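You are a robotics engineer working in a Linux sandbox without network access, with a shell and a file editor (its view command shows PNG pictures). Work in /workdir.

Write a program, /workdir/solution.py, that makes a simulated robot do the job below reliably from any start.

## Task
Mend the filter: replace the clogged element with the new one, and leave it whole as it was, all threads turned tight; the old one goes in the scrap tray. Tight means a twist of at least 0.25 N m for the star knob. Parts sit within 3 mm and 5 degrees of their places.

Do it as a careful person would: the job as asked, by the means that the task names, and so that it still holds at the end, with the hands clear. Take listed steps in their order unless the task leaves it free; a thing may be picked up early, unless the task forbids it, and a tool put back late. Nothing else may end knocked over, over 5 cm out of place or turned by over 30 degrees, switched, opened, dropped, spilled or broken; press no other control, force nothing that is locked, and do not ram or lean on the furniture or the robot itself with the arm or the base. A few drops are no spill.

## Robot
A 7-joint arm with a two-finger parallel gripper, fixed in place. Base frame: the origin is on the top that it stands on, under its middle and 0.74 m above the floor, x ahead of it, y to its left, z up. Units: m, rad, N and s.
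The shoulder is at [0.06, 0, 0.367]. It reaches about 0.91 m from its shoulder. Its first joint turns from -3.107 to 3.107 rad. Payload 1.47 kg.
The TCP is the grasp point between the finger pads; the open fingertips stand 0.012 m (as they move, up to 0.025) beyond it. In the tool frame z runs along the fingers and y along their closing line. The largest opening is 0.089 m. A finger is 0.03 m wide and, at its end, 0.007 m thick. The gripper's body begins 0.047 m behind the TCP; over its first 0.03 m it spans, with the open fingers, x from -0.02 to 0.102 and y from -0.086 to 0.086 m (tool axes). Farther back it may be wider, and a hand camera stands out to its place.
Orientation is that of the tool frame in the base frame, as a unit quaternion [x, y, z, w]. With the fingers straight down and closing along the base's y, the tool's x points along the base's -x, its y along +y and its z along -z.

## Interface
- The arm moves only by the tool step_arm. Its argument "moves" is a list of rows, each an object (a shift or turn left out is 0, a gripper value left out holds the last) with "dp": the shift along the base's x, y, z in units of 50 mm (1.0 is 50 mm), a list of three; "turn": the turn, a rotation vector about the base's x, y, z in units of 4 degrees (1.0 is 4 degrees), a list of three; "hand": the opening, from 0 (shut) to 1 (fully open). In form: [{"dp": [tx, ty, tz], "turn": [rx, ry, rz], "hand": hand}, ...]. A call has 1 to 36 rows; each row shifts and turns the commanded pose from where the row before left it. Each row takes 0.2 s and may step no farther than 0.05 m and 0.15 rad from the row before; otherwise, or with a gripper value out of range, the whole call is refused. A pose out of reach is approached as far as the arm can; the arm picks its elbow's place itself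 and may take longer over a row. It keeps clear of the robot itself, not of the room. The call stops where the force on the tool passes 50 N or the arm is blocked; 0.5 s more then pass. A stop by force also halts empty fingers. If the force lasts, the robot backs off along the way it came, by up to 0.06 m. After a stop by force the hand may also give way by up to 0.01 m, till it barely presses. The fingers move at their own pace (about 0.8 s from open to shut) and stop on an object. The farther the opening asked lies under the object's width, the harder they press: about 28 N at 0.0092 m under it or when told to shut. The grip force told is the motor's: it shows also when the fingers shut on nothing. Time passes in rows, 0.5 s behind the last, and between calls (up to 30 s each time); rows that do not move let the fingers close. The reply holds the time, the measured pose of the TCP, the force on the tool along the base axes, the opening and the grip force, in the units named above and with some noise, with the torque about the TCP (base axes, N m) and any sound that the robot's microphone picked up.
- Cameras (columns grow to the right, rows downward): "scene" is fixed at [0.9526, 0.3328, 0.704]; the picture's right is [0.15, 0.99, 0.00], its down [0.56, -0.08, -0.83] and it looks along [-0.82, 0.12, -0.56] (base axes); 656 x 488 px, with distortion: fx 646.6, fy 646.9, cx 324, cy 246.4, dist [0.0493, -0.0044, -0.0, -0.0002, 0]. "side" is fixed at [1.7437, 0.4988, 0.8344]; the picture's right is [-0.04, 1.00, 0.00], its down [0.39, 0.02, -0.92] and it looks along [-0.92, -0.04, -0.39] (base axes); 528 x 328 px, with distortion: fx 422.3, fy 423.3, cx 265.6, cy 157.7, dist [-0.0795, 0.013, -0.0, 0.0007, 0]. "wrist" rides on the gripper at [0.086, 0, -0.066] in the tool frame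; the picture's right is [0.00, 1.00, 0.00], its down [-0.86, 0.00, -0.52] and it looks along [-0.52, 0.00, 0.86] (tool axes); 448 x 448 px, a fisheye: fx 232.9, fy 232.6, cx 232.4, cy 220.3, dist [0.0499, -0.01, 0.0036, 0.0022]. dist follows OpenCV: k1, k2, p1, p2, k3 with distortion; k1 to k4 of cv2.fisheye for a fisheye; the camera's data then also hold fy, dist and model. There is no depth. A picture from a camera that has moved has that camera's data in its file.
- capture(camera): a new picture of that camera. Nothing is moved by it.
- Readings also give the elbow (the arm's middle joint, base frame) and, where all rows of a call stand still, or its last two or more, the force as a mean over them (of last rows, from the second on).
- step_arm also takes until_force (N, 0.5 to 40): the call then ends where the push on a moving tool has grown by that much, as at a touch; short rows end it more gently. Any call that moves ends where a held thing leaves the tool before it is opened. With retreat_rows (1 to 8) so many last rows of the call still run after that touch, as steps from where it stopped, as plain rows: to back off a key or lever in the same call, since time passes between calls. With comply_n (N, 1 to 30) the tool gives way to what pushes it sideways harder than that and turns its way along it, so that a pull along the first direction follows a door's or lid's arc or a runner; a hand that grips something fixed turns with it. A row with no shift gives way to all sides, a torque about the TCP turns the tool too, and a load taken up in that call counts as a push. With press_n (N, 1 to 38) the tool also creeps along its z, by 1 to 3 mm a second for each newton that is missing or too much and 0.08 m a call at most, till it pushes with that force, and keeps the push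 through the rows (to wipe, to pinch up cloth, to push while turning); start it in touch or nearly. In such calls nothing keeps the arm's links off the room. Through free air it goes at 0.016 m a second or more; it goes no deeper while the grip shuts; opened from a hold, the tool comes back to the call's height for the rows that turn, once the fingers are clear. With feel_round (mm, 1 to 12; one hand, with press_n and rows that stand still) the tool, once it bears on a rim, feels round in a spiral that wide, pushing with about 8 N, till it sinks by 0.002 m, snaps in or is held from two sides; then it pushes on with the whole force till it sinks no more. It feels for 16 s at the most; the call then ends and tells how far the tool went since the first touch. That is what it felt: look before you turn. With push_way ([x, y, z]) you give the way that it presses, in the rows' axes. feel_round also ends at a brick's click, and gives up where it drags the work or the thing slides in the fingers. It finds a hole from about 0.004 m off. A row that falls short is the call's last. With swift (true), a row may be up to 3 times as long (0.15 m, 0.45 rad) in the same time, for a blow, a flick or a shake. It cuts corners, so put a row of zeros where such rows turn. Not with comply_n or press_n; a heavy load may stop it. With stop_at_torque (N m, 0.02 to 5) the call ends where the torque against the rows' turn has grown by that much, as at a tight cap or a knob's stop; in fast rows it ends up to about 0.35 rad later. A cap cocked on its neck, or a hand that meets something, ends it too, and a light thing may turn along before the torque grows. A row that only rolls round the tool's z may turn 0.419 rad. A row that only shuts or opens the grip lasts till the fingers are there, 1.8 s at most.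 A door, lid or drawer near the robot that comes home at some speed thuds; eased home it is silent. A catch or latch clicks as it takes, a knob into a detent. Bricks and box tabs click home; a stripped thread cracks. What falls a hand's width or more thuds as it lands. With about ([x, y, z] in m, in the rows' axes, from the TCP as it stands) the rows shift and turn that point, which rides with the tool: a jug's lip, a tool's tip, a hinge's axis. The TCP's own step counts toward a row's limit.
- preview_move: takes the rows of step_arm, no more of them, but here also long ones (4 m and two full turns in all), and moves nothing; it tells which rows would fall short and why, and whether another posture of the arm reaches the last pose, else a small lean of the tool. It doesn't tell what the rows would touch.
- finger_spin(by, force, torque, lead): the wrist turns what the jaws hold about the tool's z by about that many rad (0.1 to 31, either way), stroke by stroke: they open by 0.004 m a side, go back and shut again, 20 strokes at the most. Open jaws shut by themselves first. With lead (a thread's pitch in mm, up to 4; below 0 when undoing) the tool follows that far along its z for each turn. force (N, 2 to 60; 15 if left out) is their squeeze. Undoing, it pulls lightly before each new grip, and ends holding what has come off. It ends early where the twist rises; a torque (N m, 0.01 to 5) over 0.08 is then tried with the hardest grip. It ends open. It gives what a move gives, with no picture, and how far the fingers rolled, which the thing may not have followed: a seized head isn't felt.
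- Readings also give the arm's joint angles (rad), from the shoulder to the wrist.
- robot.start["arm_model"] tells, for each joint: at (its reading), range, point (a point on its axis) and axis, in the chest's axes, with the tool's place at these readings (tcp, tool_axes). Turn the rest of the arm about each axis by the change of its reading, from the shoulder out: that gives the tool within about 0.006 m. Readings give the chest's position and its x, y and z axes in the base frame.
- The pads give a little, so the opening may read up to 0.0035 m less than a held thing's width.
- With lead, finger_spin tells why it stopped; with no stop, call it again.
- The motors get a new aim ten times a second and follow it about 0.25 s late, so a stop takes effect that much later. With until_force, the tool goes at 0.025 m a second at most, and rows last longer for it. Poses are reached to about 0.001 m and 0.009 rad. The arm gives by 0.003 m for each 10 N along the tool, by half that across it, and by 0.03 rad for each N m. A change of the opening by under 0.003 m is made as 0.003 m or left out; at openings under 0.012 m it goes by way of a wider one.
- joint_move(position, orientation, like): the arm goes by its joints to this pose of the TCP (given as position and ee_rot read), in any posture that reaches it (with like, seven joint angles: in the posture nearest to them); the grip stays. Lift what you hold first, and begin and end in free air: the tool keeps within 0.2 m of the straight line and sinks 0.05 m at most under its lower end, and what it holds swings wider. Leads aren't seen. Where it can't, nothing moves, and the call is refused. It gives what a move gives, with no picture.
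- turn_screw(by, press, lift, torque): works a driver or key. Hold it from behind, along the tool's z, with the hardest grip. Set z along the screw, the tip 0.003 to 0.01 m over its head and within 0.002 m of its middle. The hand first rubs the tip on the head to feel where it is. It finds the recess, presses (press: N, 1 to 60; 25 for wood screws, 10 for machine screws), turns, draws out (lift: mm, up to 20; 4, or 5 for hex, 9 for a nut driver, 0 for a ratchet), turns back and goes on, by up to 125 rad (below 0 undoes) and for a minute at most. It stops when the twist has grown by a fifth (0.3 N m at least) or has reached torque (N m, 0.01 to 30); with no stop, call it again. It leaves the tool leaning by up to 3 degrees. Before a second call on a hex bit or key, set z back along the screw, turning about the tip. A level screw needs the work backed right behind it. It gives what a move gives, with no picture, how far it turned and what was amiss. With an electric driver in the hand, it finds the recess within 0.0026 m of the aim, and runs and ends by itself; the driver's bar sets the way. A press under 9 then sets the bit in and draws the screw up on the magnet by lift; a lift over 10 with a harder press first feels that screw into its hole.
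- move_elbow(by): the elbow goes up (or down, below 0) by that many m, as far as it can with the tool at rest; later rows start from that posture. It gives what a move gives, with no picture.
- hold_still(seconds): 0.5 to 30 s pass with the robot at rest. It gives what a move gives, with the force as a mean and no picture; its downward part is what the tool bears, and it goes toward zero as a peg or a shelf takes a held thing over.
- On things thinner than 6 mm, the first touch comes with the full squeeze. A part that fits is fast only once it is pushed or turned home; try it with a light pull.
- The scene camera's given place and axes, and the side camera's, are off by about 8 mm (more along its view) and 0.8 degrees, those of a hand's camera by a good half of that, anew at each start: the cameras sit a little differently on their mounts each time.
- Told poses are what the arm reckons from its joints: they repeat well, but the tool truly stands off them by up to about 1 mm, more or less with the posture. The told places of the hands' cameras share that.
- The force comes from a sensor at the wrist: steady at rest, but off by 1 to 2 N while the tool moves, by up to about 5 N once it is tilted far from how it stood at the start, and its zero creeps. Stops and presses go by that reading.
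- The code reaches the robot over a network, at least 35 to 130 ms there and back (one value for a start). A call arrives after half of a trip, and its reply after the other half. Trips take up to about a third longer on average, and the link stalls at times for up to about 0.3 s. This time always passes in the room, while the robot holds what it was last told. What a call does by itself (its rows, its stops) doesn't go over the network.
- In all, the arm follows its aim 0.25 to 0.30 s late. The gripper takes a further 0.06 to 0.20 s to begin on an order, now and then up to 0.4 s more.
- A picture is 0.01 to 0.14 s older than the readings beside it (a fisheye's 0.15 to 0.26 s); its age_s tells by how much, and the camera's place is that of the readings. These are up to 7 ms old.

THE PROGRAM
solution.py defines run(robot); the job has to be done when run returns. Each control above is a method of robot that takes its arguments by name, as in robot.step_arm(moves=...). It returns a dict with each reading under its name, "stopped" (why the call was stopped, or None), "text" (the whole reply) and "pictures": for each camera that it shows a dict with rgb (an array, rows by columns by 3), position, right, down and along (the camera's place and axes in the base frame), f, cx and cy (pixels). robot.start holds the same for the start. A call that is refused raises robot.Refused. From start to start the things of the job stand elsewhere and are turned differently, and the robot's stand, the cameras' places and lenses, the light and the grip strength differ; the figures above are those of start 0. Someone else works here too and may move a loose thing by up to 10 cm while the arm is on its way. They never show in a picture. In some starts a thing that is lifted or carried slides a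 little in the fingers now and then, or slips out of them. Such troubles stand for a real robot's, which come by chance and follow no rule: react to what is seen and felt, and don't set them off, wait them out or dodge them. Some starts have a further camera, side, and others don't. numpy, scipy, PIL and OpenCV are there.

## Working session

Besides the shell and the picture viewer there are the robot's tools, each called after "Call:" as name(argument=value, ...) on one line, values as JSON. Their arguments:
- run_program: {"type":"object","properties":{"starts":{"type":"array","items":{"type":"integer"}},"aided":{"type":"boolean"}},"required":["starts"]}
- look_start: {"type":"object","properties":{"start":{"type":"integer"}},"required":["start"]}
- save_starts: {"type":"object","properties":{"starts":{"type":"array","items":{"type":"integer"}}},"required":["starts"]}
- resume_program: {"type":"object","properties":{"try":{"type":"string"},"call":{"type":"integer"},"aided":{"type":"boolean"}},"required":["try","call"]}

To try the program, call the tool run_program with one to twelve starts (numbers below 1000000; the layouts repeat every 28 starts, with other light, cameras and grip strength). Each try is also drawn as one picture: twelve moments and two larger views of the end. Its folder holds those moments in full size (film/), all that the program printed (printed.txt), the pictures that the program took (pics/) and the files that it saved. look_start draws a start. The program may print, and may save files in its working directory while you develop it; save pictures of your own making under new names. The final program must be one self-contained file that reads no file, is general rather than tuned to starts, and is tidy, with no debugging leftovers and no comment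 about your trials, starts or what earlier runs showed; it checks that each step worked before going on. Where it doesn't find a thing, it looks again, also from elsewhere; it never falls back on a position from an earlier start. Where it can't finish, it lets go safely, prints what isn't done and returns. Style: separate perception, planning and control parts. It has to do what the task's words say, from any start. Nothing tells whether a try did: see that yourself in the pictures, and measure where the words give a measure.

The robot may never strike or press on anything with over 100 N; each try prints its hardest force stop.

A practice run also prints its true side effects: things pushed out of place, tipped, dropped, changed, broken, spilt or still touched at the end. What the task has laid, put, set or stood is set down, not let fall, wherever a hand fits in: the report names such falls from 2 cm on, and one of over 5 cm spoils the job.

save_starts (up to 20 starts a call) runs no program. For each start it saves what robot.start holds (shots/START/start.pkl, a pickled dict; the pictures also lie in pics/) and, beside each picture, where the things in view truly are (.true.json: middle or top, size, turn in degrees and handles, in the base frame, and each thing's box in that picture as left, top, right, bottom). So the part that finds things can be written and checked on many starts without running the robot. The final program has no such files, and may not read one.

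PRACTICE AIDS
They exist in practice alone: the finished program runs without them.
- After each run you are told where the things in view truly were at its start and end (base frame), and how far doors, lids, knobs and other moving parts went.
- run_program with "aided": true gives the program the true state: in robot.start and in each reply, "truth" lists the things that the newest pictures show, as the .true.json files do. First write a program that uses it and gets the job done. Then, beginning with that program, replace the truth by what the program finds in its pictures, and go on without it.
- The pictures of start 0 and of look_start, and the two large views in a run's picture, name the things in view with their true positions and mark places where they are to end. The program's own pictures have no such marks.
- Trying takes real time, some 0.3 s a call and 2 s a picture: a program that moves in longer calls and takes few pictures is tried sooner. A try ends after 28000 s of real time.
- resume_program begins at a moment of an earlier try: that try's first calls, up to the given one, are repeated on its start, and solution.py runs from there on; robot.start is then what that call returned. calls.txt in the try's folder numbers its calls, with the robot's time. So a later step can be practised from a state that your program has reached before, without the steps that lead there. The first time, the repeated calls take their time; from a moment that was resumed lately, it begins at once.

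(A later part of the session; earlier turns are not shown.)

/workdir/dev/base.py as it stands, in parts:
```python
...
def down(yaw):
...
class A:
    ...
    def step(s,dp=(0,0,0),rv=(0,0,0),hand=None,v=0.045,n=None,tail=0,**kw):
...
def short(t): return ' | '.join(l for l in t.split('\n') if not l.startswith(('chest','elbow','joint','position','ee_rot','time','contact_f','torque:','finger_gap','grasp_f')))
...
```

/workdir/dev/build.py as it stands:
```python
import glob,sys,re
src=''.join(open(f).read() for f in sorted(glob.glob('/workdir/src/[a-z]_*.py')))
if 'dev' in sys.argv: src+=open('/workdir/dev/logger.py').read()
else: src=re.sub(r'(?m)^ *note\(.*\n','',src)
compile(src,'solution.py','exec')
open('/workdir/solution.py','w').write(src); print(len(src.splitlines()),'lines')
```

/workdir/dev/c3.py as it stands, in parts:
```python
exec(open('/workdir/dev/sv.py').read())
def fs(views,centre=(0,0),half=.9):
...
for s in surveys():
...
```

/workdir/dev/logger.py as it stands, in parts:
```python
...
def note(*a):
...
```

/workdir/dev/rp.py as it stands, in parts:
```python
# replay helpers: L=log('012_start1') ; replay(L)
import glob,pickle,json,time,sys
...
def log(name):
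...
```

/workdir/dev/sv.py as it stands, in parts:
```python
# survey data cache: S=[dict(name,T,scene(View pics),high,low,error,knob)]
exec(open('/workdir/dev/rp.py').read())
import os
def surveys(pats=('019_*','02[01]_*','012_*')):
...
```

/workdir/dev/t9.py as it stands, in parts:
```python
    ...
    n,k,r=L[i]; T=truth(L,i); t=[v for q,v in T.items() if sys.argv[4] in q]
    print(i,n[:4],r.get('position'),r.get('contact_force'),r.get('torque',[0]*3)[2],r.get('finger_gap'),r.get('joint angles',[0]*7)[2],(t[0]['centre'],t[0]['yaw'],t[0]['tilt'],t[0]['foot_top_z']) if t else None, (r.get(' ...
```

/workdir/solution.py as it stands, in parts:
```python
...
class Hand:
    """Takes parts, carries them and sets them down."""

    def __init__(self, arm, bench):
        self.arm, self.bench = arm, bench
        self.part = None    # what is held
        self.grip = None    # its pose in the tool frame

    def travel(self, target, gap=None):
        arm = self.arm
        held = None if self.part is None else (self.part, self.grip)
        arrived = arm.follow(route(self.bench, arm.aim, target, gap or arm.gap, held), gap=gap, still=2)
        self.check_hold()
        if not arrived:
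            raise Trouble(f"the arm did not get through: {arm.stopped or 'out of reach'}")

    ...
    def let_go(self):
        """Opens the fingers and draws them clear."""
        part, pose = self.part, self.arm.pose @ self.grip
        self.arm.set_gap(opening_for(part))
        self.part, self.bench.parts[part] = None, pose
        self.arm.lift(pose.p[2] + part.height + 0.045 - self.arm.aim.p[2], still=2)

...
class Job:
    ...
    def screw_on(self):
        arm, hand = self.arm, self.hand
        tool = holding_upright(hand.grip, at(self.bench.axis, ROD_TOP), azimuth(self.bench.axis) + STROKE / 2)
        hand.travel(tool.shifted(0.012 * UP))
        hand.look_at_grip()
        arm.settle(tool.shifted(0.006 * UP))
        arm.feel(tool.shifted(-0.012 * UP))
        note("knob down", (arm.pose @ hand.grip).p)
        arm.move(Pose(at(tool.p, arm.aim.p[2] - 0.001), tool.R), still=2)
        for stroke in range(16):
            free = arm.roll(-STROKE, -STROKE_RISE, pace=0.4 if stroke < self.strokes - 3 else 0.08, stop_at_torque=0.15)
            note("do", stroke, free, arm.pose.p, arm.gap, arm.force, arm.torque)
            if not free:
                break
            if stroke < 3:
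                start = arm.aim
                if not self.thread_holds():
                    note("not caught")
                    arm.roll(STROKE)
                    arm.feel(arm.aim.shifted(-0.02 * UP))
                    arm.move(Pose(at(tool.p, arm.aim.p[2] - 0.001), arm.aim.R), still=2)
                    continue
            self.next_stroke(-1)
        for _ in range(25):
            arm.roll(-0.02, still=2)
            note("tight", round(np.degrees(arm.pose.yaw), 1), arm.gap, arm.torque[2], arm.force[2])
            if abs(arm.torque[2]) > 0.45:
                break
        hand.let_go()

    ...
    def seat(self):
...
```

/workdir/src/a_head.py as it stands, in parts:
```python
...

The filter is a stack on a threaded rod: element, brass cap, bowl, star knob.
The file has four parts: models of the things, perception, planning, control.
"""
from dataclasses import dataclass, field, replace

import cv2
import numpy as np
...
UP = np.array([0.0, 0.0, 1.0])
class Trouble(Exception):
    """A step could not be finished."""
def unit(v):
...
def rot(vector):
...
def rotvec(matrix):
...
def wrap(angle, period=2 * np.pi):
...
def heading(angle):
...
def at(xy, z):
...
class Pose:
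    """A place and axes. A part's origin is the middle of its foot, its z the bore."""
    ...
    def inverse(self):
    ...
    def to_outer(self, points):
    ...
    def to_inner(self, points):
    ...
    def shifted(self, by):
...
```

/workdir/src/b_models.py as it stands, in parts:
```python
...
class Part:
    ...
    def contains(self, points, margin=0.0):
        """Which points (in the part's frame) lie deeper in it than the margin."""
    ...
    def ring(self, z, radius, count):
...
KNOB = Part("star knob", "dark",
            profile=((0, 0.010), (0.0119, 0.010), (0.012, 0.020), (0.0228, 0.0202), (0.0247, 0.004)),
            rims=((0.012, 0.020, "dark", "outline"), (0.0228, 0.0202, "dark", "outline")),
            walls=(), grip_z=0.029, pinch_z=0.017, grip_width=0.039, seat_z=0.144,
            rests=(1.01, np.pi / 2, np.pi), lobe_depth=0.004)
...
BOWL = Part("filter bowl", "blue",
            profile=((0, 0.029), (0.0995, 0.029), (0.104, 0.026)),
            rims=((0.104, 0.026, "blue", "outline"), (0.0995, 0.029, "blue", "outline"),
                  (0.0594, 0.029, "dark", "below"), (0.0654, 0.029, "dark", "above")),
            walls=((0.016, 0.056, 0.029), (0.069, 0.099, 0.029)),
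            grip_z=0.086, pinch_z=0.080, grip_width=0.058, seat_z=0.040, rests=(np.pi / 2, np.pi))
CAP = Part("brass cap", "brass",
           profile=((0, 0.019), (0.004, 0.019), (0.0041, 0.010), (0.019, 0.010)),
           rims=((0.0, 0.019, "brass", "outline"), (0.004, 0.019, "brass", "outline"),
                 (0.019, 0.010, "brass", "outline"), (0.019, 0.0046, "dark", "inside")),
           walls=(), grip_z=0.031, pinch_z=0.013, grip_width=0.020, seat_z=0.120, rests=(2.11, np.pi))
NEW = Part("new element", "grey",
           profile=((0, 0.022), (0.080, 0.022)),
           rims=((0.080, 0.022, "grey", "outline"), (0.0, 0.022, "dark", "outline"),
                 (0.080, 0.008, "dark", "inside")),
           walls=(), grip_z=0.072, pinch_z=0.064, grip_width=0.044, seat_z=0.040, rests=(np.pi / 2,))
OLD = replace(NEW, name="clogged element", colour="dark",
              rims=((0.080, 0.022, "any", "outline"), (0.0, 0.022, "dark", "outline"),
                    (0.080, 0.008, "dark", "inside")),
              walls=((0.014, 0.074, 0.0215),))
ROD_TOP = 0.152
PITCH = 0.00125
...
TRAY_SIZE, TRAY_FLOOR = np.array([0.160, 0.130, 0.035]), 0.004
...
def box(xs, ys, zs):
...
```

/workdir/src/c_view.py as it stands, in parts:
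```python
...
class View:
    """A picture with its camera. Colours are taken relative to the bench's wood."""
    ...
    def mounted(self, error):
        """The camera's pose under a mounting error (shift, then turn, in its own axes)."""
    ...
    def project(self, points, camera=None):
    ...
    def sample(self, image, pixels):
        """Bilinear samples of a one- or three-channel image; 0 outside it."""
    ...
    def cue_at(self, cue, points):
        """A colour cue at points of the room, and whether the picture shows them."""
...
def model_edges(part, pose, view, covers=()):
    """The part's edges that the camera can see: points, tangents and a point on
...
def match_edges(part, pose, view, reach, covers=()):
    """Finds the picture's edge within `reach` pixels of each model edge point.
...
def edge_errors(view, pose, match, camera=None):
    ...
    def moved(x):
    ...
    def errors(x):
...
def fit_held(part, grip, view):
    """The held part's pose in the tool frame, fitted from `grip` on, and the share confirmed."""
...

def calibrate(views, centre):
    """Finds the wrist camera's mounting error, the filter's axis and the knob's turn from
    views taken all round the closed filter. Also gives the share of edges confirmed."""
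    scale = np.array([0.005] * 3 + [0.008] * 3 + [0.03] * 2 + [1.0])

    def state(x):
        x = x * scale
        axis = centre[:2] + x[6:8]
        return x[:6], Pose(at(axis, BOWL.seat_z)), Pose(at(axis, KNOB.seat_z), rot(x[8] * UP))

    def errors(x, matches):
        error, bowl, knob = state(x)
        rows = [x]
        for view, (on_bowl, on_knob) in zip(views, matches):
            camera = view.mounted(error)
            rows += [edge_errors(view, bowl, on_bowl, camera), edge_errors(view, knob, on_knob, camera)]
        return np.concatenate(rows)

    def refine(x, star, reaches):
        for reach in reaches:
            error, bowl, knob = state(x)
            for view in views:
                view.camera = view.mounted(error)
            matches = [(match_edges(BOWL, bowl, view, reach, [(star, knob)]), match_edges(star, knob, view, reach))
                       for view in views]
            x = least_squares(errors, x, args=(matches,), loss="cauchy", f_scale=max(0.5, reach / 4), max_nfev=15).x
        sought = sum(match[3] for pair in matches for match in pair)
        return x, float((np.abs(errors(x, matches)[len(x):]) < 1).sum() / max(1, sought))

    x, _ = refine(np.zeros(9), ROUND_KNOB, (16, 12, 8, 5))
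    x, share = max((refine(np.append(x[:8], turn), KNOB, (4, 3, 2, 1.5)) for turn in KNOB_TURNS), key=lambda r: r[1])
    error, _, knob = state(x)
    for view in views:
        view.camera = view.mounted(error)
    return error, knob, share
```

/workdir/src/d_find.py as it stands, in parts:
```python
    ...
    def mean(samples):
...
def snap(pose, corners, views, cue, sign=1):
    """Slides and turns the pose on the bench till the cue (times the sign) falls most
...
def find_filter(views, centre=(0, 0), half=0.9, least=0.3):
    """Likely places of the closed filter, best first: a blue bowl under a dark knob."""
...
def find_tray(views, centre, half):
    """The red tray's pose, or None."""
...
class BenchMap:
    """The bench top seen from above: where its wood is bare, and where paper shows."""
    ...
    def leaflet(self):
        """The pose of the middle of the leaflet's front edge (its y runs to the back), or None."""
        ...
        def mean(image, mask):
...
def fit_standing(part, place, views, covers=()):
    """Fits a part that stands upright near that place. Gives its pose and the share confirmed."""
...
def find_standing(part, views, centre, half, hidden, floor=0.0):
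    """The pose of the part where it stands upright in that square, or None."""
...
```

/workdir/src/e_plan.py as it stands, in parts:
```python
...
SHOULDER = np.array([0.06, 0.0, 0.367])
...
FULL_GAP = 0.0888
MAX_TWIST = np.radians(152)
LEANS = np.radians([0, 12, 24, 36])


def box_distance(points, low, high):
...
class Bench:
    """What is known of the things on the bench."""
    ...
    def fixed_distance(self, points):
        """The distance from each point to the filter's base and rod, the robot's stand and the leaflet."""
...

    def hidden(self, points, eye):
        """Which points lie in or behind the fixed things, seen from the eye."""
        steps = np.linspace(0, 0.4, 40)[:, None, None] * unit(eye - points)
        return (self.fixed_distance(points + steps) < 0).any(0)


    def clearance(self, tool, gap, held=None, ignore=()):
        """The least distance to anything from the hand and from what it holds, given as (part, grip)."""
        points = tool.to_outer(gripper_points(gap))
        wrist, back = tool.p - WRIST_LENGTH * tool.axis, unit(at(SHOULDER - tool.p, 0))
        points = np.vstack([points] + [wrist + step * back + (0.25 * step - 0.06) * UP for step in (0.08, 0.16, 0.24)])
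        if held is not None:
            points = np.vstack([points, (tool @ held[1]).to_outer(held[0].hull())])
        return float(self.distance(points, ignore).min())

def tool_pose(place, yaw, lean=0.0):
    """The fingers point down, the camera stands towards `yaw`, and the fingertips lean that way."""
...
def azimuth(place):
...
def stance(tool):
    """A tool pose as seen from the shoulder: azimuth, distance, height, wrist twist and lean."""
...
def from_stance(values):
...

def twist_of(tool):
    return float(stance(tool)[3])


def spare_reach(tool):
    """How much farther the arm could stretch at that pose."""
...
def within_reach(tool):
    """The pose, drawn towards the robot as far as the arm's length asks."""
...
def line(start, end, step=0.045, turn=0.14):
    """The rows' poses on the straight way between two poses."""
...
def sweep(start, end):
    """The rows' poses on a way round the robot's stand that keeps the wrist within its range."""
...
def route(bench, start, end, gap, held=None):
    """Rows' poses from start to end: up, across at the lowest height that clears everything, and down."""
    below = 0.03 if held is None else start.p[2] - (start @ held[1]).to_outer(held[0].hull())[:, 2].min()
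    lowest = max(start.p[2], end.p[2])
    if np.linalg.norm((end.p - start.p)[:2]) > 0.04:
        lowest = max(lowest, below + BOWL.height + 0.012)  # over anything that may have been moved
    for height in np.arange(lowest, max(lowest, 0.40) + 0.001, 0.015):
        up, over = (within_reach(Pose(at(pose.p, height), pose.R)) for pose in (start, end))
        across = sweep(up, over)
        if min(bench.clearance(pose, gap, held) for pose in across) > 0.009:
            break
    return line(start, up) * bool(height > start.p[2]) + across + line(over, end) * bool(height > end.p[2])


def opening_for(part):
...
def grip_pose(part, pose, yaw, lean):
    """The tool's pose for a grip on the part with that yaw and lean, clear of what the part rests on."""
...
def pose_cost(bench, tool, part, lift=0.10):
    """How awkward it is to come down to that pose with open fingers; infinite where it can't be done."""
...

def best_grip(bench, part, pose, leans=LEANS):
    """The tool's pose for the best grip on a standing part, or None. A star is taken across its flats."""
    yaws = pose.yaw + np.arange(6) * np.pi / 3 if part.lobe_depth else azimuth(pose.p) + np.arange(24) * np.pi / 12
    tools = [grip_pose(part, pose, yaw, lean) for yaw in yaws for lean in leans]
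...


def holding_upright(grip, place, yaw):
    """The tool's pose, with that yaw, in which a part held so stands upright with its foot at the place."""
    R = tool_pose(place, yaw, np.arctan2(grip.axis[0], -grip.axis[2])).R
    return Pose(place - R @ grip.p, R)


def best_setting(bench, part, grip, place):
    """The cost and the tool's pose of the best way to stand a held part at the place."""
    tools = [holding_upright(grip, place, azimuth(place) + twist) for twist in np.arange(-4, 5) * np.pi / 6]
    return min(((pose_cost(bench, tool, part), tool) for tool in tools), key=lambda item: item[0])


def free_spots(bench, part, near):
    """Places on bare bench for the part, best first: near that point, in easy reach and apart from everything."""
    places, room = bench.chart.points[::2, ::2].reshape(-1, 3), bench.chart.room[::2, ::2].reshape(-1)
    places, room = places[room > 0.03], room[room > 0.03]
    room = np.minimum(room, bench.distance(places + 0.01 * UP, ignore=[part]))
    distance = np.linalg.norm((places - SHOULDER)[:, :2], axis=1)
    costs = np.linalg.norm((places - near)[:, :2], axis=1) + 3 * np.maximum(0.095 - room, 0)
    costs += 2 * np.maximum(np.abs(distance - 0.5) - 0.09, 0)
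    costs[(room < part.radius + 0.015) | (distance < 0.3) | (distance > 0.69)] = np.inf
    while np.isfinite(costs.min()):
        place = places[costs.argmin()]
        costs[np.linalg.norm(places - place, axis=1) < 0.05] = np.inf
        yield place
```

```bash
cd /workdir && cat > dev/c5.py <<'E'
exec(open('/workdir/dev/sv.py').read())
src=open('/workdir/src/c_view.py').read()
rows={}
for s in surveys(('019_start5*','019_start60','020_start7[25]','021_start79','021_start8[013]','012_start5')):
    T=s['T']; k=s['knob']; V=s['high']+s['low']; line_=[s['name'][9:]]
    for w in (0,30,200):
        code=src[src.index('def calibrate'):].replace('rows = [x]',f'rows = [x, np.tile(0.25 * x[:6], {w})]')
        exec(code); e,kn,sh=calibrate(V,k.p+[0.004,-0.003,0])
        n,ns=fit_standing(NEW,at(T['new element']['centre'],0),V[:4])
        ax=(kn.p-T['star knob']['centre'])[:2]*1e3; ne=(n.p-T['new element']['centre'])[:2]*1e3
        rows.setdefault(w,[]).append([*ax,*ne,*e[:3]*1e3,*np.degrees(e[3:]),float(np.degrees(wrap(kn.yaw-np.radians(T['star knob']['yaw']),np.pi/3))),ns])
        line_+=[ax.round(1),ne.round(1),'%.2f'%ns]
    print(*line_)
for w,r in rows.items(): print(w,np.sqrt((np.array(r)**2).mean(0)), np.array(r).mean(0))
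E
python3 dev/c5.py
```

```text
5 [ 0.2 -0.6] [-3.1 -4.8] 0.95 [ 0.2 -0.7] [-1.6 -1.8] 0.96 [ 0.2 -0.7] [-1.5 -1.5] 0.96
56 [-0.4 -0.5] [-0.8  1.6] 0.71 [-0.4 -0.5] [-0.5  1.4] 0.80 [-0.4 -0.4] [-0.6  1.5] 0.96
57 [0.4 0.3] [-1.6  1.1] 0.97 [0.4 0.3] [ 1.2 -0.1] 0.96 [0.4 0.3] [ 1.2 -0.1] 0.94
58 [1.3 0.9] [0.7 0.4] 0.96 [1.3 0.9] [0.8 0.9] 0.96 [1.3 0.9] [0.8 1.4] 0.96
59 [ 0.6 -0.4] [-1.9  0. ] 0.94 [ 0.6 -0.4] [-1.7  0.1] 0.94 [ 0.6 -0.4] [-1.6  0. ] 0.94
60 [-0.8 -0.8] [-2.6 -4. ] 0.86 [-0.5 -0.9] [-0.6 -1.1] 0.86 [-0.5 -1. ] [-0.5 -0.9] 0.85
72 [ 1.6 -1. ] [4.1 2.6] 0.95 [ 1.5 -0.9] [2.9 1.5] 0.95 [ 1.5 -0.9] [2.8 1.2] 0.96
75 [-1.  -0.4] [-3.2 -3.6] 0.97 [-0.8 -0.2] [-1.4 -1.2] 0.97 [-0.8 -0.2] [-0.7 -0.4] 0.97
79 [-0.9  0.6] [-3.9  5.5] 0.98 [-0.9  0.6] [-1.9  0.1] 0.96 [-0.9  0.6] [-1.7 -0.2] 0.96
80 [ 0.4 -1.9] [-0.2 -3.5] 0.93 [ 0.4 -1.9] [ 0.2 -3.1] 0.94 [ 0.4 -1.9] [ 0.2 -2.8] 0.88
81 [ 0.4 -0.6] [-1.3 -2. ] 0.90 [ 0.5 -0.6] [ 0.3 -0.2] 0.91 [ 0.5 -0.6] [0.7 0.3] 0.90
83 [-0.6  0.9] [-5.5  7.5] 0.83 [-0.8  0.4] [-2.9  1.9] 0.86 [-0.8  0.3] [-2.1  0.5] 0.93
0 [ 0.82  0.83  2.85  3.71  4.01  3.04  5.64  0.36  0.94  1.31 28.87  0.92] [ 0.11 -0.29 -1.6   0.06 -0.76  1.22  0.81 -0.21 -0.08  0.29  9.74  0.91]
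30 [ 0.8   0.81  1.59  1.43  3.31  2.94  5.71  0.36  0.41  0.28 29.75  0.92] [ 0.13 -0.33 -0.43 -0.12 -1.14  1.17  0.71 -0.21  0.05  0.09  5.02  0.92]
200 [ 0.79  0.81  1.41  1.19  3.36  2.81  5.55  0.23  0.29  0.14 29.74  0.94] [ 0.12 -0.33 -0.25 -0.07 -1.13  1.4   0.85 -0.15  0.05  0.05  0.    0.93]
```

```bash
cd /workdir && python3 - <<'E'
s=open('src/c_view.py').read()
s=s.replace("        rows = [x]\n","        rows = [x, np.repeat(0.25 * x[:6], 150)]  # edge errors come in runs, so the prior needs weight\n")
s=s.replace("""        sought = sum(match[3] for pair in matches for match in pair)
        return x, float((np.abs(errors(x, matches)[len(x):]) < 1).sum() / max(1, sought))""","""        found, sought = (sum(count(match) for pair in matches for match in pair) for count in (lambda m: len(m[0]), lambda m: m[3]))
        return x, float((np.abs(errors(x, matches)[::-1][:found]) < 1).sum() / max(1, sought))""")
open('src/c_view.py','w').write(s)
exec(open('/workdir/dev/rp.py').read())
for n in ('012_start1','012_start5'):
    L=log(n)
    print(n,[ (i,round(L[i][2]['joint angles'][2],2)) for i in range(0,len(L),7) if 'joint angles' in L[i][2]])
E
rm /tmp/cal_*
```

```text
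012_start1 [(0, -0.04), (14, 0.48), (28, 0.55), (35, 0.53), (42, 0.52), (49, -0.28), (56, -0.29), (63, 0.45), (70, 0.43), (77, -0.05), (98, 0.16), (105, 0.06), (112, -0.02), (119, 0.03), (126, 0.15), (147, 0.05), (154, -0.01), (175, 0.11), (182, 0.02), (189, -0.11), (196, -0.08), (203, 0.34), (210, -0.44), (217, 0.29), (224, 0.32), (231, 0.33), (238, -0.46), (245, 0.26), (252, 0.21), (259, 0.18), (266, 0.15), (273, 0.13), (280, 0.11)]
012_start5 [(0, -0.62), (14, -0.25), (35, -0.01), (42, 0.0), (49, 0.01), (56, 0.01), (63, -0.5), (70, -0.5), (77, 0.0), (84, -0.32), (91, -0.28), (98, -0.37), (105, -0.31), (112, -0.21), (119, -0.28), (133, -0.29), (140, -0.39), (147, -0.36), (154, -0.18), (182, -0.37), (189, -0.32), (196, -0.27), (203, -0.0), (210, -0.56), (217, -0.58), (224, -0.56), (231, -0.04), (238, -0.55), (245, -0.03), (252, -0.37), (259, -0.55), (266, -0.06), (273, -0.07), (280, -0.09), (287, -0.1)]
```

```bash
cd /workdir && python3 - <<'E'
s=open('src/c_view.py').read()
a=s.index('    def errors(x, matches):\n        error, bowl'); b=s.index('    x, _ = refine(np.zeros(9)')
s=s[:a]+'''    def misfit(x, matches):
        error, bowl, knob = state(x)
        return np.concatenate([edge_errors(view, pose, match, view.mounted(error))
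                               for view, pair in zip(views, matches) for pose, match in zip((bowl, knob), pair)])

    def errors(x, matches):
        prior = np.repeat(0.25 * x[:6], 150)  # edge errors come in runs, so the prior needs weight
        return np.concatenate([misfit(x, matches), x, prior])

    def refine(x, star, reaches):
        for reach in reaches:
            error, bowl, knob = state(x)
            for view in views:
                view.camera = view.mounted(error)
            matches = [(match_edges(BOWL, bowl, view, reach, [(star, knob)]), match_edges(star, knob, view, reach))
                       for view in views]
            x = least_squares(errors, x, args=(matches,), loss="cauchy", f_scale=max(0.5, reach / 4), max_nfev=15).x
        sought = sum(match[3] for pair in matches for match in pair)
        return x, float((np.abs(misfit(x, matches)) < 1).sum() / max(1, sought))

'''+s[b:]
s=s.replace('''def calibrate(views, centre):''','''def shift_in_picture(part, grip, other, view):
    """How far apart two grips put the part's edges in the picture, in pixels."""
    points = model_edges(part, view.tool @ grip, view)[0]
    first, second = (view.project((view.tool @ pose).to_outer(points)) for pose in (grip, other))
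    return float(np.linalg.norm(first - second, axis=1)[view.sample(view.valid, first) > 0.99].mean())


def shows_bare(view, place, radius, cue, held):
    """Whether the ground round the place has the cue's colour, as far as the held part leaves it in sight."""
    part, grip = held
    points = place + np.vstack([NEW.ring(0, share * radius, 16) for share in (0.3, 0.65, 1.0)])
    rays = points + np.linspace(0, 1, 60)[:, None, None] * (view.camera.p - points)
    values, shown = view.cue_at(cue, points)
    shown &= ~part.contains((view.tool @ grip).to_inner(rays), -0.005).any(0)
    return bool((values[shown] < 0.4).sum() <= 0.12 * shown.sum())


def calibrate(views, centre):''')
open('src/c_view.py','w').write(s)

s=open('src/e_plan.py').read()
s=s.replace('''    def hidden(self, points, eye):
        """Which points lie in or behind the fixed things, seen from the eye."""
        steps = np.linspace(0, 0.4, 40)[:, None, None] * unit(eye - points)
        return (self.fixed_distance(points + steps) < 0).any(0)

''','''    def hidden(self, points, eye):
        """Which points lie in or behind the fixed things, seen from the eye."""
        steps = np.linspace(0, 0.4, 40)[:, None, None] * unit(eye - points)
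        return (self.fixed_distance(points + steps) < 0).any(0)

    def on_rod(self, pose):
        return np.linalg.norm((pose.p - self.axis)[:2]) < 0.008

    def seat_of(self, part):
        return at(self.axis, part.seat_z)

    def tray_places(self):
        return self.tray.to_outer(box((0, -0.03, 0.03), (0, -0.015, 0.015), (TRAY_FLOOR,)))
''')
s=s.replace('''        if min(bench.clearance(pose, gap, held) for pose in across) > 0.009:
            break
    return line(start, up) * bool(height > start.p[2]) + across + line(over, end) * bool(height > end.p[2])
''','''        if min(bench.clearance(pose, gap, held) for pose in across) > room:
            return line(start, up) * bool(height > start.p[2]) + across + line(over, end) * bool(height > end.p[2])
    raise Trouble("there is no clear way for the arm")
''')
s=s.replace('''    lowest = max(start.p[2], end.p[2])
    if np.linalg.norm((end.p - start.p)[:2]) > 0.04:
        lowest = max(lowest, below + BOWL.height + 0.012)  # over anything that may have been moved
''','''    lowest, room = max(start.p[2], end.p[2]), 0.008
    if np.linalg.norm((end.p - start.p)[:2]) > 0.04:
        lowest, room = max(lowest, below + BOWL.height + 0.016), 0.018  # over anything that may have been moved
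''')
a=s.index('def best_grip('); b=s.index('def free_spots(')
s=s[:a]+'''def holding_upright(grip, place, yaw):
    """The tool's pose, with that yaw, in which a part held so stands upright with its foot at the place."""
    R = tool_pose(place, yaw, np.arctan2(grip.axis[0], -grip.axis[2])).R
    return Pose(place - R @ grip.p, R)


def best_setting(bench, part, grip, places):
    """The cost and the tool's pose of the best way to stand a held part at one of the places."""
    tools = [holding_upright(grip, place, azimuth(place) + twist)
             for place in places for twist in np.arange(-4, 5) * np.pi / 6]
    return min(((pose_cost(bench, tool, part), tool) for tool in tools), key=lambda item: item[0])


def best_grip(bench, part, pose, goals=()):
    """The tool's pose for the best grip on a standing part that is to go to one of the goals."""
    yaws = pose.yaw + np.pi / 12 + np.arange(12) * np.pi / 6 if part.lobe_depth else azimuth(pose.p) + np.arange(24) * np.pi / 12
    best = (np.inf, None)
    for lean in LEANS:
        tools = [grip_pose(part, pose, yaw, lean) for yaw in yaws]
        onward = best_setting(bench, part, tools[0].inverse() @ pose, goals)[0] if len(goals) else 0.0
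        best = min([best] + [(onward + pose_cost(bench, tool, part), tool) for tool in tools], key=lambda item: item[0])
    if best[1] is None:
        raise Trouble(f"the hand finds no room to take the {part.name}")
    return best[1]


'''+s[b:]
open('src/e_plan.py','w').write(s)
E
cat > src/f_arm.py <<'E'


# ---------------------------------------------------------------------------
# Control
# ---------------------------------------------------------------------------

class Arm:
    """Moves the arm and takes pictures. `aim` is the commanded pose, `pose` the measured one."""

    def __init__(self, robot):
        self.robot = robot
        self._read(robot.start)
        self.aim = self.pose
        self.fixed_cameras = sorted(name for name in robot.start["pictures"] if name != "wrist")
        self.mount = self.pose.inverse() @ View(robot.start["pictures"]["wrist"]).told
        self.mount_error = np.zeros(6)

    def _read(self, reply):
        self.pose = Pose(np.array(reply["position"]), Rotation.from_quat(reply["ee_rot"]).as_matrix())
        self.gap, self.stopped = reply["finger_gap"], reply["stopped"]
        self.force, self.torque = np.array(reply["contact_force"]), np.array(reply["torque"])

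    def wrist_view(self):
        view = View(self.robot.capture(camera="wrist")["pictures"]["wrist"], self.mount, self.gap)
        view.camera = view.mounted(self.mount_error)
        return view

    def fixed_view(self, name):
        return View(self.robot.capture(camera=name)["pictures"][name])

    def look_round(self, place, direction=1):
        """Four views, a quarter turn apart, from that place close by."""
        self.move(tool_pose(place, azimuth(place) - direction * 0.75 * np.pi), still=2)
        views = [self.wrist_view()]
        for _ in range(3):
            self.roll(direction * np.pi / 2, still=2)
            views.append(self.wrist_view())
        return views

    def follow(self, poses, gap=None, still=0, **guards):
        """Runs through the poses, a row each. False if the arm was stopped or fell short."""
        poses = list(poses) + [poses[-1]] * still
        for first in range(0, len(poses), 36):
            path = [self.aim] + poses[first:first + 36]
            rows = [{"dp": ((b.p - a.p) / 0.05).tolist(), "turn": (np.degrees(rotvec(b.R @ a.R.T)).round(6) / 4).tolist()}
                    for a, b in zip(path, path[1:])]
            if gap is not None:
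                rows[0]["hand"] = min(1.0, gap / FULL_GAP)
            self._read(self.robot.step_arm(moves=rows, **guards))
            self.aim = path[-1]
            if self.stopped or np.linalg.norm(self.pose.p - self.aim.p) > 0.008:
                self.aim = self.pose
                return False
        return True

    def move(self, target, **options):
        return self.follow(line(self.aim, target), **options)

    def lift(self, height, **options):
        return self.move(within_reach(self.aim.shifted(height * UP)), **options)

    def trim(self):
        """At rest in free air: takes up part of what lies between the aim and the measured pose."""
        shift, turn = self.pose.p - self.aim.p, rotvec(self.pose.R @ self.aim.R.T)
        self.aim = Pose(self.aim.p + 0.35 * shift, rot(0.35 * turn) @ self.aim.R)

    def feel(self, place, force=3.0, step=0.005):
        """Shifts the TCP slowly to the place, `step` a row. True if something was touched on the way."""
        start = self.aim
        if self.follow(line(start, Pose(place, start.R), step), until_force=force):
            return False
        way = unit(place - start.p)
        self.aim = start.shifted(way * ((self.pose.p - start.p) @ way))
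        return True

    def lower(self, place, force=3.0, gentle=0.008):
        """Feels its way down, most gently within `gentle` of the place.
        Gives how far above the place it touched, or None if it touched nothing."""
        touched = self.aim.p[2] > place[2] + gentle + 0.001 and self.feel(place + gentle * UP, force)
        touched = touched or self.feel(place - gentle * UP, force, 0.001)
        return self.pose.p[2] - place[2] if touched else None

    def jump(self, target):
        """Goes to a pose in free air by the joints, and arrives with the elbow up."""
        like = [azimuth(target.p), 0.4, 0, 1.7, 0, 1.0, stance(target)[3]]
        self._read(self.robot.joint_move(position=target.p.tolist(), like=like,
                                         orientation=Rotation.from_matrix(target.R).as_quat().tolist()))
        if self.stopped:
            self.aim = self.pose
            raise Trouble(f"the arm was stopped: {self.stopped}")
        self.aim = target

    def set_gap(self, gap):
        self._read(self.robot.step_arm(moves=[{"hand": min(1.0, gap / FULL_GAP)}]))

    def roll(self, angle, rise=0.0, pace=0.4, **options):
        """Turns the hand about the vertical, anticlockwise from above, at `pace` rad a row."""
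        count = int(np.ceil(abs(angle) / pace))
        shares = np.arange(1, count + 1) / count
        return self.follow([Pose(self.aim.p + s * rise * UP, rot(s * angle * UP) @ self.aim.R) for s in shares], **options)

    def feel_for_hole(self):
        """Lets what is held feel round for its hole and sink in."""
        self._read(self.robot.step_arm(moves=[{}] * 3, press_n=8, feel_round=4, push_way=[0, 0, -1]))
        self.aim = self.pose

    def tighten(self, torque):
        """Turns what the jaws hold clockwise, and ends open. True if the twist rose to the torque."""
        self._read(self.robot.finger_spin(by=3.0, force=28, torque=torque, lead=PITCH * 1000))
        self.aim = self.pose
        return "torque asked" in (self.stopped or "")
E
cat > src/g_job.py <<'E'


class Lost(Exception):
    """A part is not where it was taken to be: it has slipped, or was moved."""


class Hand:
    """Takes parts, carries them and sets them down."""

    def __init__(self, arm, bench):
        self.arm, self.bench = arm, bench
        self.part = None        # what is held
        self.grip = None        # its pose in the tool frame
        self.first_seen = None  # that pose as the camera showed it when the fingers had shut

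    def travel(self, target, gap=None):
        arm = self.arm
        held = None if self.part is None else (self.part, self.grip)
        arrived = arm.follow(route(self.bench, arm.aim, target, gap or arm.gap, held), gap=gap, still=2)
        note("TRAVEL STOPPED", arm.stopped) if not arrived else None
        self.check_hold()
        if not arrived:
            raise Trouble(f"the arm did not get through: {arm.stopped or 'out of reach'}")
        arm.trim()

    def check_hold(self):
        if self.part is not None and self.arm.gap < self.part.grip_width - 0.005:
            self.arm.set_gap(0)
            if self.arm.gap < 0.004:
                self.bench.parts[self.part] = Pose(at(self.arm.pose.p, 0))
                note("SLIPPED", self.part.name, self.arm.pose.p)
                self.part = None
                raise Lost

    def close_on(self, part, pose):
        """Shuts the fingers on the part, which is taken to be at that pose."""
        arm = self.arm
        arm.set_gap(0)
        if abs(arm.gap - part.grip_width) > 0.005:
            note("MISSED", part.name, arm.gap)
            arm.set_gap(opening_for(part))
            raise Lost
        grip = arm.pose.inverse() @ pose
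        self.part, self.grip = part, Pose(grip.p * [1, 0, 1], grip.R)
        self.bench.parts.pop(part, None)

    def note_grip(self):
        self.first_seen, share = fit_held(self.part, self.grip, self.arm.wrist_view())
        note("grip", self.part.name, (self.first_seen.p - self.grip.p) * 1e3, share)

    def has_slid(self, view):
        pose, share = fit_held(self.part, self.first_seen, view)
        shift = shift_in_picture(self.part, self.first_seen, pose, view)
        note("slide?", self.part.name, (pose.p - self.first_seen.p) * 1e3, share, shift)
        return share < 0.45 or shift > 1.5

    def let_go(self):
        """Opens the fingers and draws them clear."""
        part, pose = self.part, self.arm.pose @ self.grip
        self.arm.set_gap(opening_for(part))
        self.part, self.bench.parts[part] = None, pose
        self.arm.lift(max(pose.p[2] + part.height + 0.045 - self.arm.aim.p[2], 0.02), still=2)

    def take_from_rod(self, part, goals=()):
        arm, pose = self.arm, self.bench.parts[part]
        tool = best_grip(self.bench, part, pose, goals)
        self.travel(Pose(at(tool.p, ROD_TOP + 0.05), tool.R), opening_for(part))
        if arm.feel(tool.p, 4):
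            note("BUMPED", part.name, arm.pose.p - tool.p)
            raise Lost
        self.close_on(part, pose)
        self.draw_off_rod()

    def draw_off_rod(self):
        arm = self.arm
        stuck = arm.feel(arm.aim.p + (ROD_TOP + 0.015 - (arm.aim @ self.grip).p[2]) * UP, 12)
        self.check_hold()
        if stuck:
            raise Trouble(f"the {self.part.name} does not come off the rod")

    def take_from_bench(self, part, goals=()):
        """Takes a standing part, and looks at it afresh twice on the way down."""
        arm, bench = self.arm, self.bench
        for rise, half in ((0.10, 0.04), (0.045, 0.012)):
            tool = best_grip(bench, part, bench.parts[part], goals)
            self.travel(tool.shifted(rise * UP), opening_for(part))
            pose = find_standing(part, [arm.wrist_view()], bench.parts[part].p, half, bench.hidden)
            note("look", part.name, None if pose is None else (pose.p - bench.parts[part].p) * 1e3, np.degrees(stance(tool)[3:]))
            if pose is None:
                raise Lost
            bench.parts[part] = pose
        _, _, _, twist, lean = stance(tool)
        tool = grip_pose(part, pose, azimuth(tool.p) - twist, lean)
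        arm.move(tool.shifted(0.035 * UP))
        if arm.feel(tool.p, 4):
            note("BUMPED", part.name, arm.pose.p - tool.p)
            raise Lost
        self.close_on(part, pose)
        self.note_grip()

    def stand_at(self, places, ground):
        """Stands the held part at one of the places. False, with the part still held, if it isn't bare ground."""
        arm, part = self.arm, self.part
        cost, tool = best_setting(self.bench, part, self.grip, places)
        if not np.isfinite(cost):
            return False
        self.travel(tool.shifted(0.10 * UP))
        if not shows_bare(arm.wrist_view(), (tool @ self.grip).p, part.radius + 0.015, ground, (part, self.grip)):
            note("NOT BARE")
            return False
        arm.move(tool.shifted(0.035 * UP))
        self.check_hold()
        height = arm.lower(tool.p)
        note("stand", part.name, height, np.degrees(stance(tool)[3:]))
        self.check_hold()
        if height is None:
            return False
        self.grip = arm.pose.inverse() @ (tool @ self.grip)
        self.let_go()
        return True

    def park(self):
        """Stands the held part on bare bench."""
        spots = free_spots(self.bench, self.part, self.bench.axis)
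        if not any(self.stand_at([spot], "wood") for spot in islice(spots, 25)):
            raise Trouble(f"there is no room to set the {self.part.name} down")

    def bring_over_rod(self, tool):
        """Brings the held part just over the rod's tip, on its way to that tool pose. False if it has slid."""
        above = tool.shifted((ROD_TOP - (tool @ self.grip).p[2]) * UP)
        self.travel(above.shifted(0.02 * UP))
        if self.has_slid(self.arm.wrist_view()):
            note("SLID")
            return False
        self.arm.move(above.shifted(0.008 * UP), still=2)
        self.arm.trim()
        self.arm.move(above.shifted(0.006 * UP))
        self.check_hold()
        return True

    def put_on_rod(self):
        """Lowers the held part over the rod onto its seat. False, with the part still held, if it doesn't get there."""
        arm, part = self.arm, self.part
        _, tool = best_setting(self.bench, part, self.grip, [self.bench.seat_of(part)])
        if not self.bring_over_rod(tool):
            return False
        for _ in range(3):
            height = arm.lower(at(arm.aim.p, tool.p[2]), 4, 0.005)
            note("seat", part.name, height, (arm.pose.p - tool.p) * 1e3, np.degrees(stance(tool)[3:]))
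            self.check_hold()
            if height is None:
                break
            if abs(height) < 0.002:
                self.let_go()
                self.bench.parts[part] = Pose(self.bench.seat_of(part))
                return True
            arm.feel_for_hole()
            note("FELT", (arm.pose.p - tool.p) * 1e3, arm.stopped)
            arm.move(arm.aim.shifted(0.0015 * UP))
        self.draw_off_rod()
        return False


class Screwing:
    """Turns the star knob off the rod and on again, in strokes of the wrist."""
    STROKE = np.radians(240)
    RISE = PITCH * STROKE / (2 * np.pi)
    MOST_STROKES = 18
    TORQUE = 0.6  # asked of the wrist; the knob is tight from 0.25 N m on

    def __init__(self, hand):
        self.hand, self.arm, self.bench = hand, hand.arm, hand.bench

    def thread_holds(self):
        """Pulls lightly at the knob. If the thread doesn't hold it, it ends lifted."""
        start = self.arm.aim
        holds = self.arm.feel(start.p + 0.008 * UP, 5, 0.002)
        self.hand.check_hold()
        if holds:
            self.arm.move(start)
        return holds

    def regrip(self, back):
        self.arm.set_gap(0.05)
        if back:
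            self.arm.roll(back, still=1)
        self.arm.set_gap(0)
        self.hand.check_hold()

    def undo(self):
        """Ends with the knob in the hand, clear of the rod."""
        arm, hand, knob = self.arm, self.hand, self.bench.parts[KNOB]
        yaw = azimuth(knob.p) - self.STROKE / 2
        tool = grip_pose(KNOB, knob, yaw + wrap(knob.yaw + np.pi / 12 - yaw, np.pi / 6), 0)
        hand.travel(tool.shifted(0.04 * UP), opening_for(KNOB))
        if arm.feel(tool.p, 4):
            raise Trouble("the fingers do not get round the star knob")
        hand.close_on(KNOB, knob)
        for stroke in range(self.MOST_STROKES):
            arm.roll(self.STROKE, self.RISE)
            if not self.thread_holds():
                note("undone", stroke + 1, arm.gap)
                return hand.draw_off_rod()
            self.regrip(-self.STROKE)
        raise Trouble("the star knob does not come off")

    def start_thread(self, tool):
        """Sets the held knob on the rod's tip and turns it till the thread holds it."""
        arm = self.arm
        for attempt in range(4):
            if not self.hand.bring_over_rod(tool):
                return False
            height = arm.lower(tool.p, 2.5, 0.005)
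            note("knob down", height)
            self.hand.check_hold()
            if height is None:
                return False
            if attempt % 2:
                self.regrip(0)  # let go for a moment, a cocked knob settles straight
            arm.roll(-self.STROKE, -self.RISE, stop_at_torque=0.15)
            if self.thread_holds():
                return True
            note("NOT CAUGHT")
            arm.lift(0.015)
        return False

    def do_up(self):
        """Screws the held knob on tight. False, with the knob still held, if the thread doesn't take it."""
        arm, hand, axis = self.arm, self.hand, self.bench.axis
        tool = holding_upright(hand.grip, at(axis, ROD_TOP), azimuth(axis) + self.STROKE / 2)
        if not self.start_thread(tool):
            return False
        for stroke in range(self.MOST_STROKES):
            self.regrip(self.STROKE)
            if not arm.roll(-self.STROKE, -self.RISE, stop_at_torque=0.15):
                break
        note("snug", stroke + 2, arm.stopped, (arm.pose @ hand.grip).p[2])
        tight = any(arm.tighten(self.TORQUE) for _ in range(3))
        note("tight", tight, arm.stopped)
        hand.let_go()
        if not tight:
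            raise Trouble("the star knob does not get tight")
        return True


class Job:
    def __init__(self, robot):
        self.arm = Arm(robot)
        self.bench = self.hand = None
        self.to_do = [("unscrew the star knob", KNOB, self.set_aside),
                      ("take the bowl off", BOWL, self.set_aside),
                      ("take the brass cap off", CAP, self.set_aside),
                      ("put the clogged element in the scrap tray", OLD, self.scrap),
                      ("fit the new element", NEW, self.fit),
                      ("fit the brass cap", CAP, self.fit),
                      ("fit the bowl", BOWL, self.fit),
                      ("screw the star knob on tight", KNOB, self.screw_on)]

    def filter_guesses(self):
        """Places where the fixed cameras, and then the hand's on a tour, seem to show the filter."""
        for name in self.arm.fixed_cameras:
            yield from find_filter([self.arm.fixed_view(name)], least=0.45)
        for angle in np.radians([0, 45, 90, -45, -90]):
            self.arm.follow(sweep(self.arm.aim, from_stance([angle, 0.42, SURVEY_HEIGHT, 0, 0])), still=2)
            yield from find_filter([self.arm.wrist_view()])

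    def survey(self):
        """Finds the filter, measures its axis and the camera's mounting, and maps the bench."""
        arm = self.arm
        for place in self.filter_guesses():
            above = within_reach(tool_pose(at(place, SURVEY_HEIGHT), azimuth(place) - 0.75 * np.pi))
            arm.jump(above)
            high = arm.look_round(above.p)
            places = find_filter(high, place, 0.12, least=0.42)
            if not places:
                continue
            arm.mount_error, knob, share = calibrate(high + arm.look_round(at(places[0], 0.21), -1), places[0])
            if share > 0.5:
                break
            arm.mount_error = np.zeros(6)
            arm.lift(SURVEY_HEIGHT - 0.21)
        else:
            raise Trouble("the filter was not found")
        chart = BenchMap(high, knob.p)
        self.bench = bench = Bench(at(knob.p, 0), chart, chart.leaflet())
        self.hand = Hand(arm, bench)
        bench.parts = {part: Pose(bench.seat_of(part)) for part in (OLD, CAP, BOWL)} | {KNOB: knob}
        bench.tray = find_tray(high, knob.p, 0.5) or self.search_tray(knob.p)
        bench.parts[NEW] = find_standing(NEW, high, knob.p, 0.45, bench.hidden) or self.search(NEW, knob.p)
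        note("survey", knob.p, share, bench.tray.p, bench.parts[NEW].p)

    def outlooks(self, near):
        """Sets of views from above that point, and then from places round it."""
        for place in outlook_places(self.bench, near):
            self.hand.travel(tool_pose(place, azimuth(place) - 0.75 * np.pi), None if self.hand.part else FULL_GAP)
            yield place, self.arm.look_round(place)

    def search_tray(self, near):
        for place, views in self.outlooks(near):
            if tray := find_tray(views, place, 0.4):
                return tray
        raise Trouble("the scrap tray was not found")

    def search(self, part, near):
        for place, views in self.outlooks(near):
            pose = find_standing(part, views, place, 0.3, self.bench.hidden)
            note("SEARCH", part.name, pose and pose.p)
            if pose:
                return pose
            raise Trouble("dev stop")
        raise Trouble(f"the {part.name} was not found")

    def take(self, part, goals=()):
        if not self.bench.on_rod(self.bench.parts[part]):
            self.hand.take_from_bench(part, goals)
        elif part is KNOB:
            Screwing(self.hand).undo()
        else:
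            self.hand.take_from_rod(part, goals)

    def set_aside(self, part):
        self.take(part)
        self.hand.park()
        return True

    def scrap(self, part):
        self.take(part, self.bench.tray_places())
        if self.hand.stand_at(self.bench.tray_places(), "red"):
            return True
        self.hand.park()
        self.bench.tray = self.search_tray(self.bench.tray.p)
        return False

    def fit(self, part):
        self.take(part, [self.bench.seat_of(part)])
        return self.hand.put_on_rod()

    def screw_on(self, part):
        self.take(part, [at(self.bench.axis, ROD_TOP)])
        return Screwing(self.hand).do_up()

    def carry_out(self, part, step):
        """Tries a step till it has worked. Between tries the part is set down, or looked for."""
        for _ in range(8):
            try:
                if step(part):
                    return
                if self.hand.part:
                    self.hand.park()
            except Lost:
                self.bench.parts[part] = self.search(part, self.bench.parts[part].p)
        raise Trouble(f"the {part.name} could not be brought to its place")

    def do(self):
        self.survey()
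        while self.to_do:
            self.carry_out(*self.to_do[0][1:])
            self.to_do.pop(0)
        self.arm.lift(0.08)


def run(robot):
    job = Job(robot)
    try:
        job.do()
        print("The filter is mended.")
    except (Trouble, robot.Refused) as reason:
        note("GAVE UP", reason)
        print(f"Stopped, since {reason}. Not done: " + "; ".join(words for words, _, _ in job.to_do) + ".")
E
python3 - <<'E'
s=open('/workdir/src/e_plan.py').read()
s=s.replace('LEANS = np.radians([0, 12, 24, 36])\n','LEANS = np.radians([0, 12, 24, 36])\nSURVEY_HEIGHT = 0.36\n')
s+='''

def outlook_places(bench, near):
    """Places high over the bench from which to look round: over that point first, then round it."""
    places = []
    for point in [near] + [near + 0.22 * heading(azimuth(near) + turn) for turn in np.radians([90, -90, 180, 0])] + [bench.axis]:
        distance = np.clip(np.linalg.norm((point - SHOULDER)[:2]), 0.3, 0.62)
        place = from_stance([azimuth(point), distance, SURVEY_HEIGHT - 0.03, 0, 0]).p
        if all(np.linalg.norm(place - other) > 0.1 for other in places):
            places.append(place)
    return places
'''
s=s.replace('''def twist_of(tool):
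    return float(stance(tool)[3])


''','')
open('/workdir/src/e_plan.py','w').write(s)
s=open('/workdir/src/a_head.py').read()
s=s.replace('from dataclasses import dataclass, field, replace\n','from dataclasses import dataclass, field, replace\nfrom itertools import islice\n')
open('/workdir/src/a_head.py','w').write(s)
E
python3 dev/build.py dev
```

```text
1362 lines
```

Call:
run_program(starts=[91,92,106,88], aided=true)

```text
start 91: the program ran to its end; ended at 400 s after 254 calls; force stops 0; side effects: none; picture: runs/022_start91/film.png
truly, at the start (base frame, m): new element middle [0.738, -0.303, 0.04], turned 78.0 degrees; filter bowl middle [0.552, -0.297, 0.092], turned -45.0 degrees; star knob middle [0.552, -0.297, 0.156], turned -45.0 degrees; scrap tray top [0.41, -0.127, 0.004], turned -45.0 degrees
truly, at the end (base frame, m): new element middle [0.321, -0.428, 0.04], turned 47.0 degrees; brass end cap middle [0.581, -0.158, 0.01], turned -31.0 degrees; filter bowl middle [0.452, -0.438, 0.052], turned -62.0 degrees; star knob middle [0.382, -0.328, 0.012], turned 59.0 degrees; clogged element middle [0.413, -0.131, 0.044], turned -35.0 degrees; scrap tray top [0.41, -0.127, 0.004], turned -45.0 degrees; scrap tray middle [0.41, -0.127, 0.018], turned -45.0 degrees
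Stopped, since the new element could not be brought to its place. Not done: fit the new element; fit the brass cap; fit the bowl; screw the star knob on tight.

start 92: the program ran to its end; ended at 451 s after 252 calls; force stops 0; side effects: none; picture: runs/022_start92/film.png
truly, at the start (base frame, m): new element middle [0.605, 0.391, 0.04], turned 20.0 degrees; filter bowl middle [0.438, 0.41, 0.092], turned 45.0 degrees; star knob middle [0.438, 0.41, 0.156], turned 45.0 degrees; scrap tray top [0.269, 0.269, 0.004], turned 45.0 degrees
truly, at the end (base frame, m): new element middle [0.438, 0.411, 0.08], turned 32.0 degrees; filter bowl middle [0.439, 0.411, 0.092], turned 43.0 degrees; star knob middle [0.438, 0.41, 0.156], turned 0.0 degrees; clogged element middle [0.27, 0.27, 0.044], turned 46.0 degrees; scrap tray top [0.269, 0.269, 0.004], turned 45.0 degrees; coolant filter leaflet middle [0.171, 0.511, 0.133], turned 53.0 degrees; scrap tray middle [0.269, 0.269, 0.018], turned 45.0 degrees
The filter is mended.

start 106: the program ran to its end; ended at 406 s after 237 calls; force stops 0; side effects: none; picture: runs/022_start106/film.png
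truly, at the start (base frame, m): new element middle [0.327, 0.272, 0.04], turned 56.0 degrees; filter bowl middle [0.23, 0.55, 0.092], turned -90.0 degrees; star knob middle [0.23, 0.55, 0.156], turned -90.0 degrees; scrap tray top [0.25, 0.77, 0.004], turned -90.0 degrees
truly, at the end (base frame, m): new element middle [0.23, 0.551, 0.08], turned 68.0 degrees; brass end cap middle [0.108, 0.505, 0.01], turned -79.0 degrees; filter bowl middle [0.26, 0.38, 0.052], turned -101.0 degrees; star knob middle [0.06, 0.58, 0.012], turned 166.0 degrees; clogged element middle [0.25, 0.737, 0.044], turned -88.0 degrees; scrap tray top [0.25, 0.77, 0.004], turned -90.0 degrees; scrap tray middle [0.25, 0.77, 0.018], turned -90.0 degrees
Stopped, since the brass cap could not be brought to its place. Not done: fit the brass cap; fit the bowl; screw the star knob on tight.

start 88: the program ran to its end; ended at 413 s after 255 calls; force stops 0; side effects: none; picture: runs/022_start88/film.png
truly, at the start (base frame, m): new element middle [0.31, -0.637, 0.04], turned -56.0 degrees; filter bowl middle [0.23, -0.6, 0.092], turned -90.0 degrees; star knob middle [0.23, -0.6, 0.156], turned -90.0 degrees; scrap tray top [0.25, -0.38, 0.004], turned -90.0 degrees
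truly, at the end (base frame, m): new element middle [0.153, -0.533, 0.04], turned -118.0 degrees; brass end cap middle [0.331, -0.522, 0.01], turned 42.0 degrees; filter bowl middle [0.091, -0.459, 0.052], turned -98.0 degrees; star knob middle [0.061, -0.572, 0.012], turned 15.0 degrees; clogged element middle [0.252, -0.384, 0.044], turned -79.0 degrees; scrap tray top [0.25, -0.38, 0.004], turned -90.0 degrees; scrap tray middle [0.25, -0.38, 0.018], turned -90.0 degrees; coolant filter leaflet middle [0.471, -0.7, 0.133], turned -95.0 degrees
Stopped, since the new element could not be brought to its place. Not done: fit the new element; fit the brass cap; fit the bowl; screw the star knob on tight.
```

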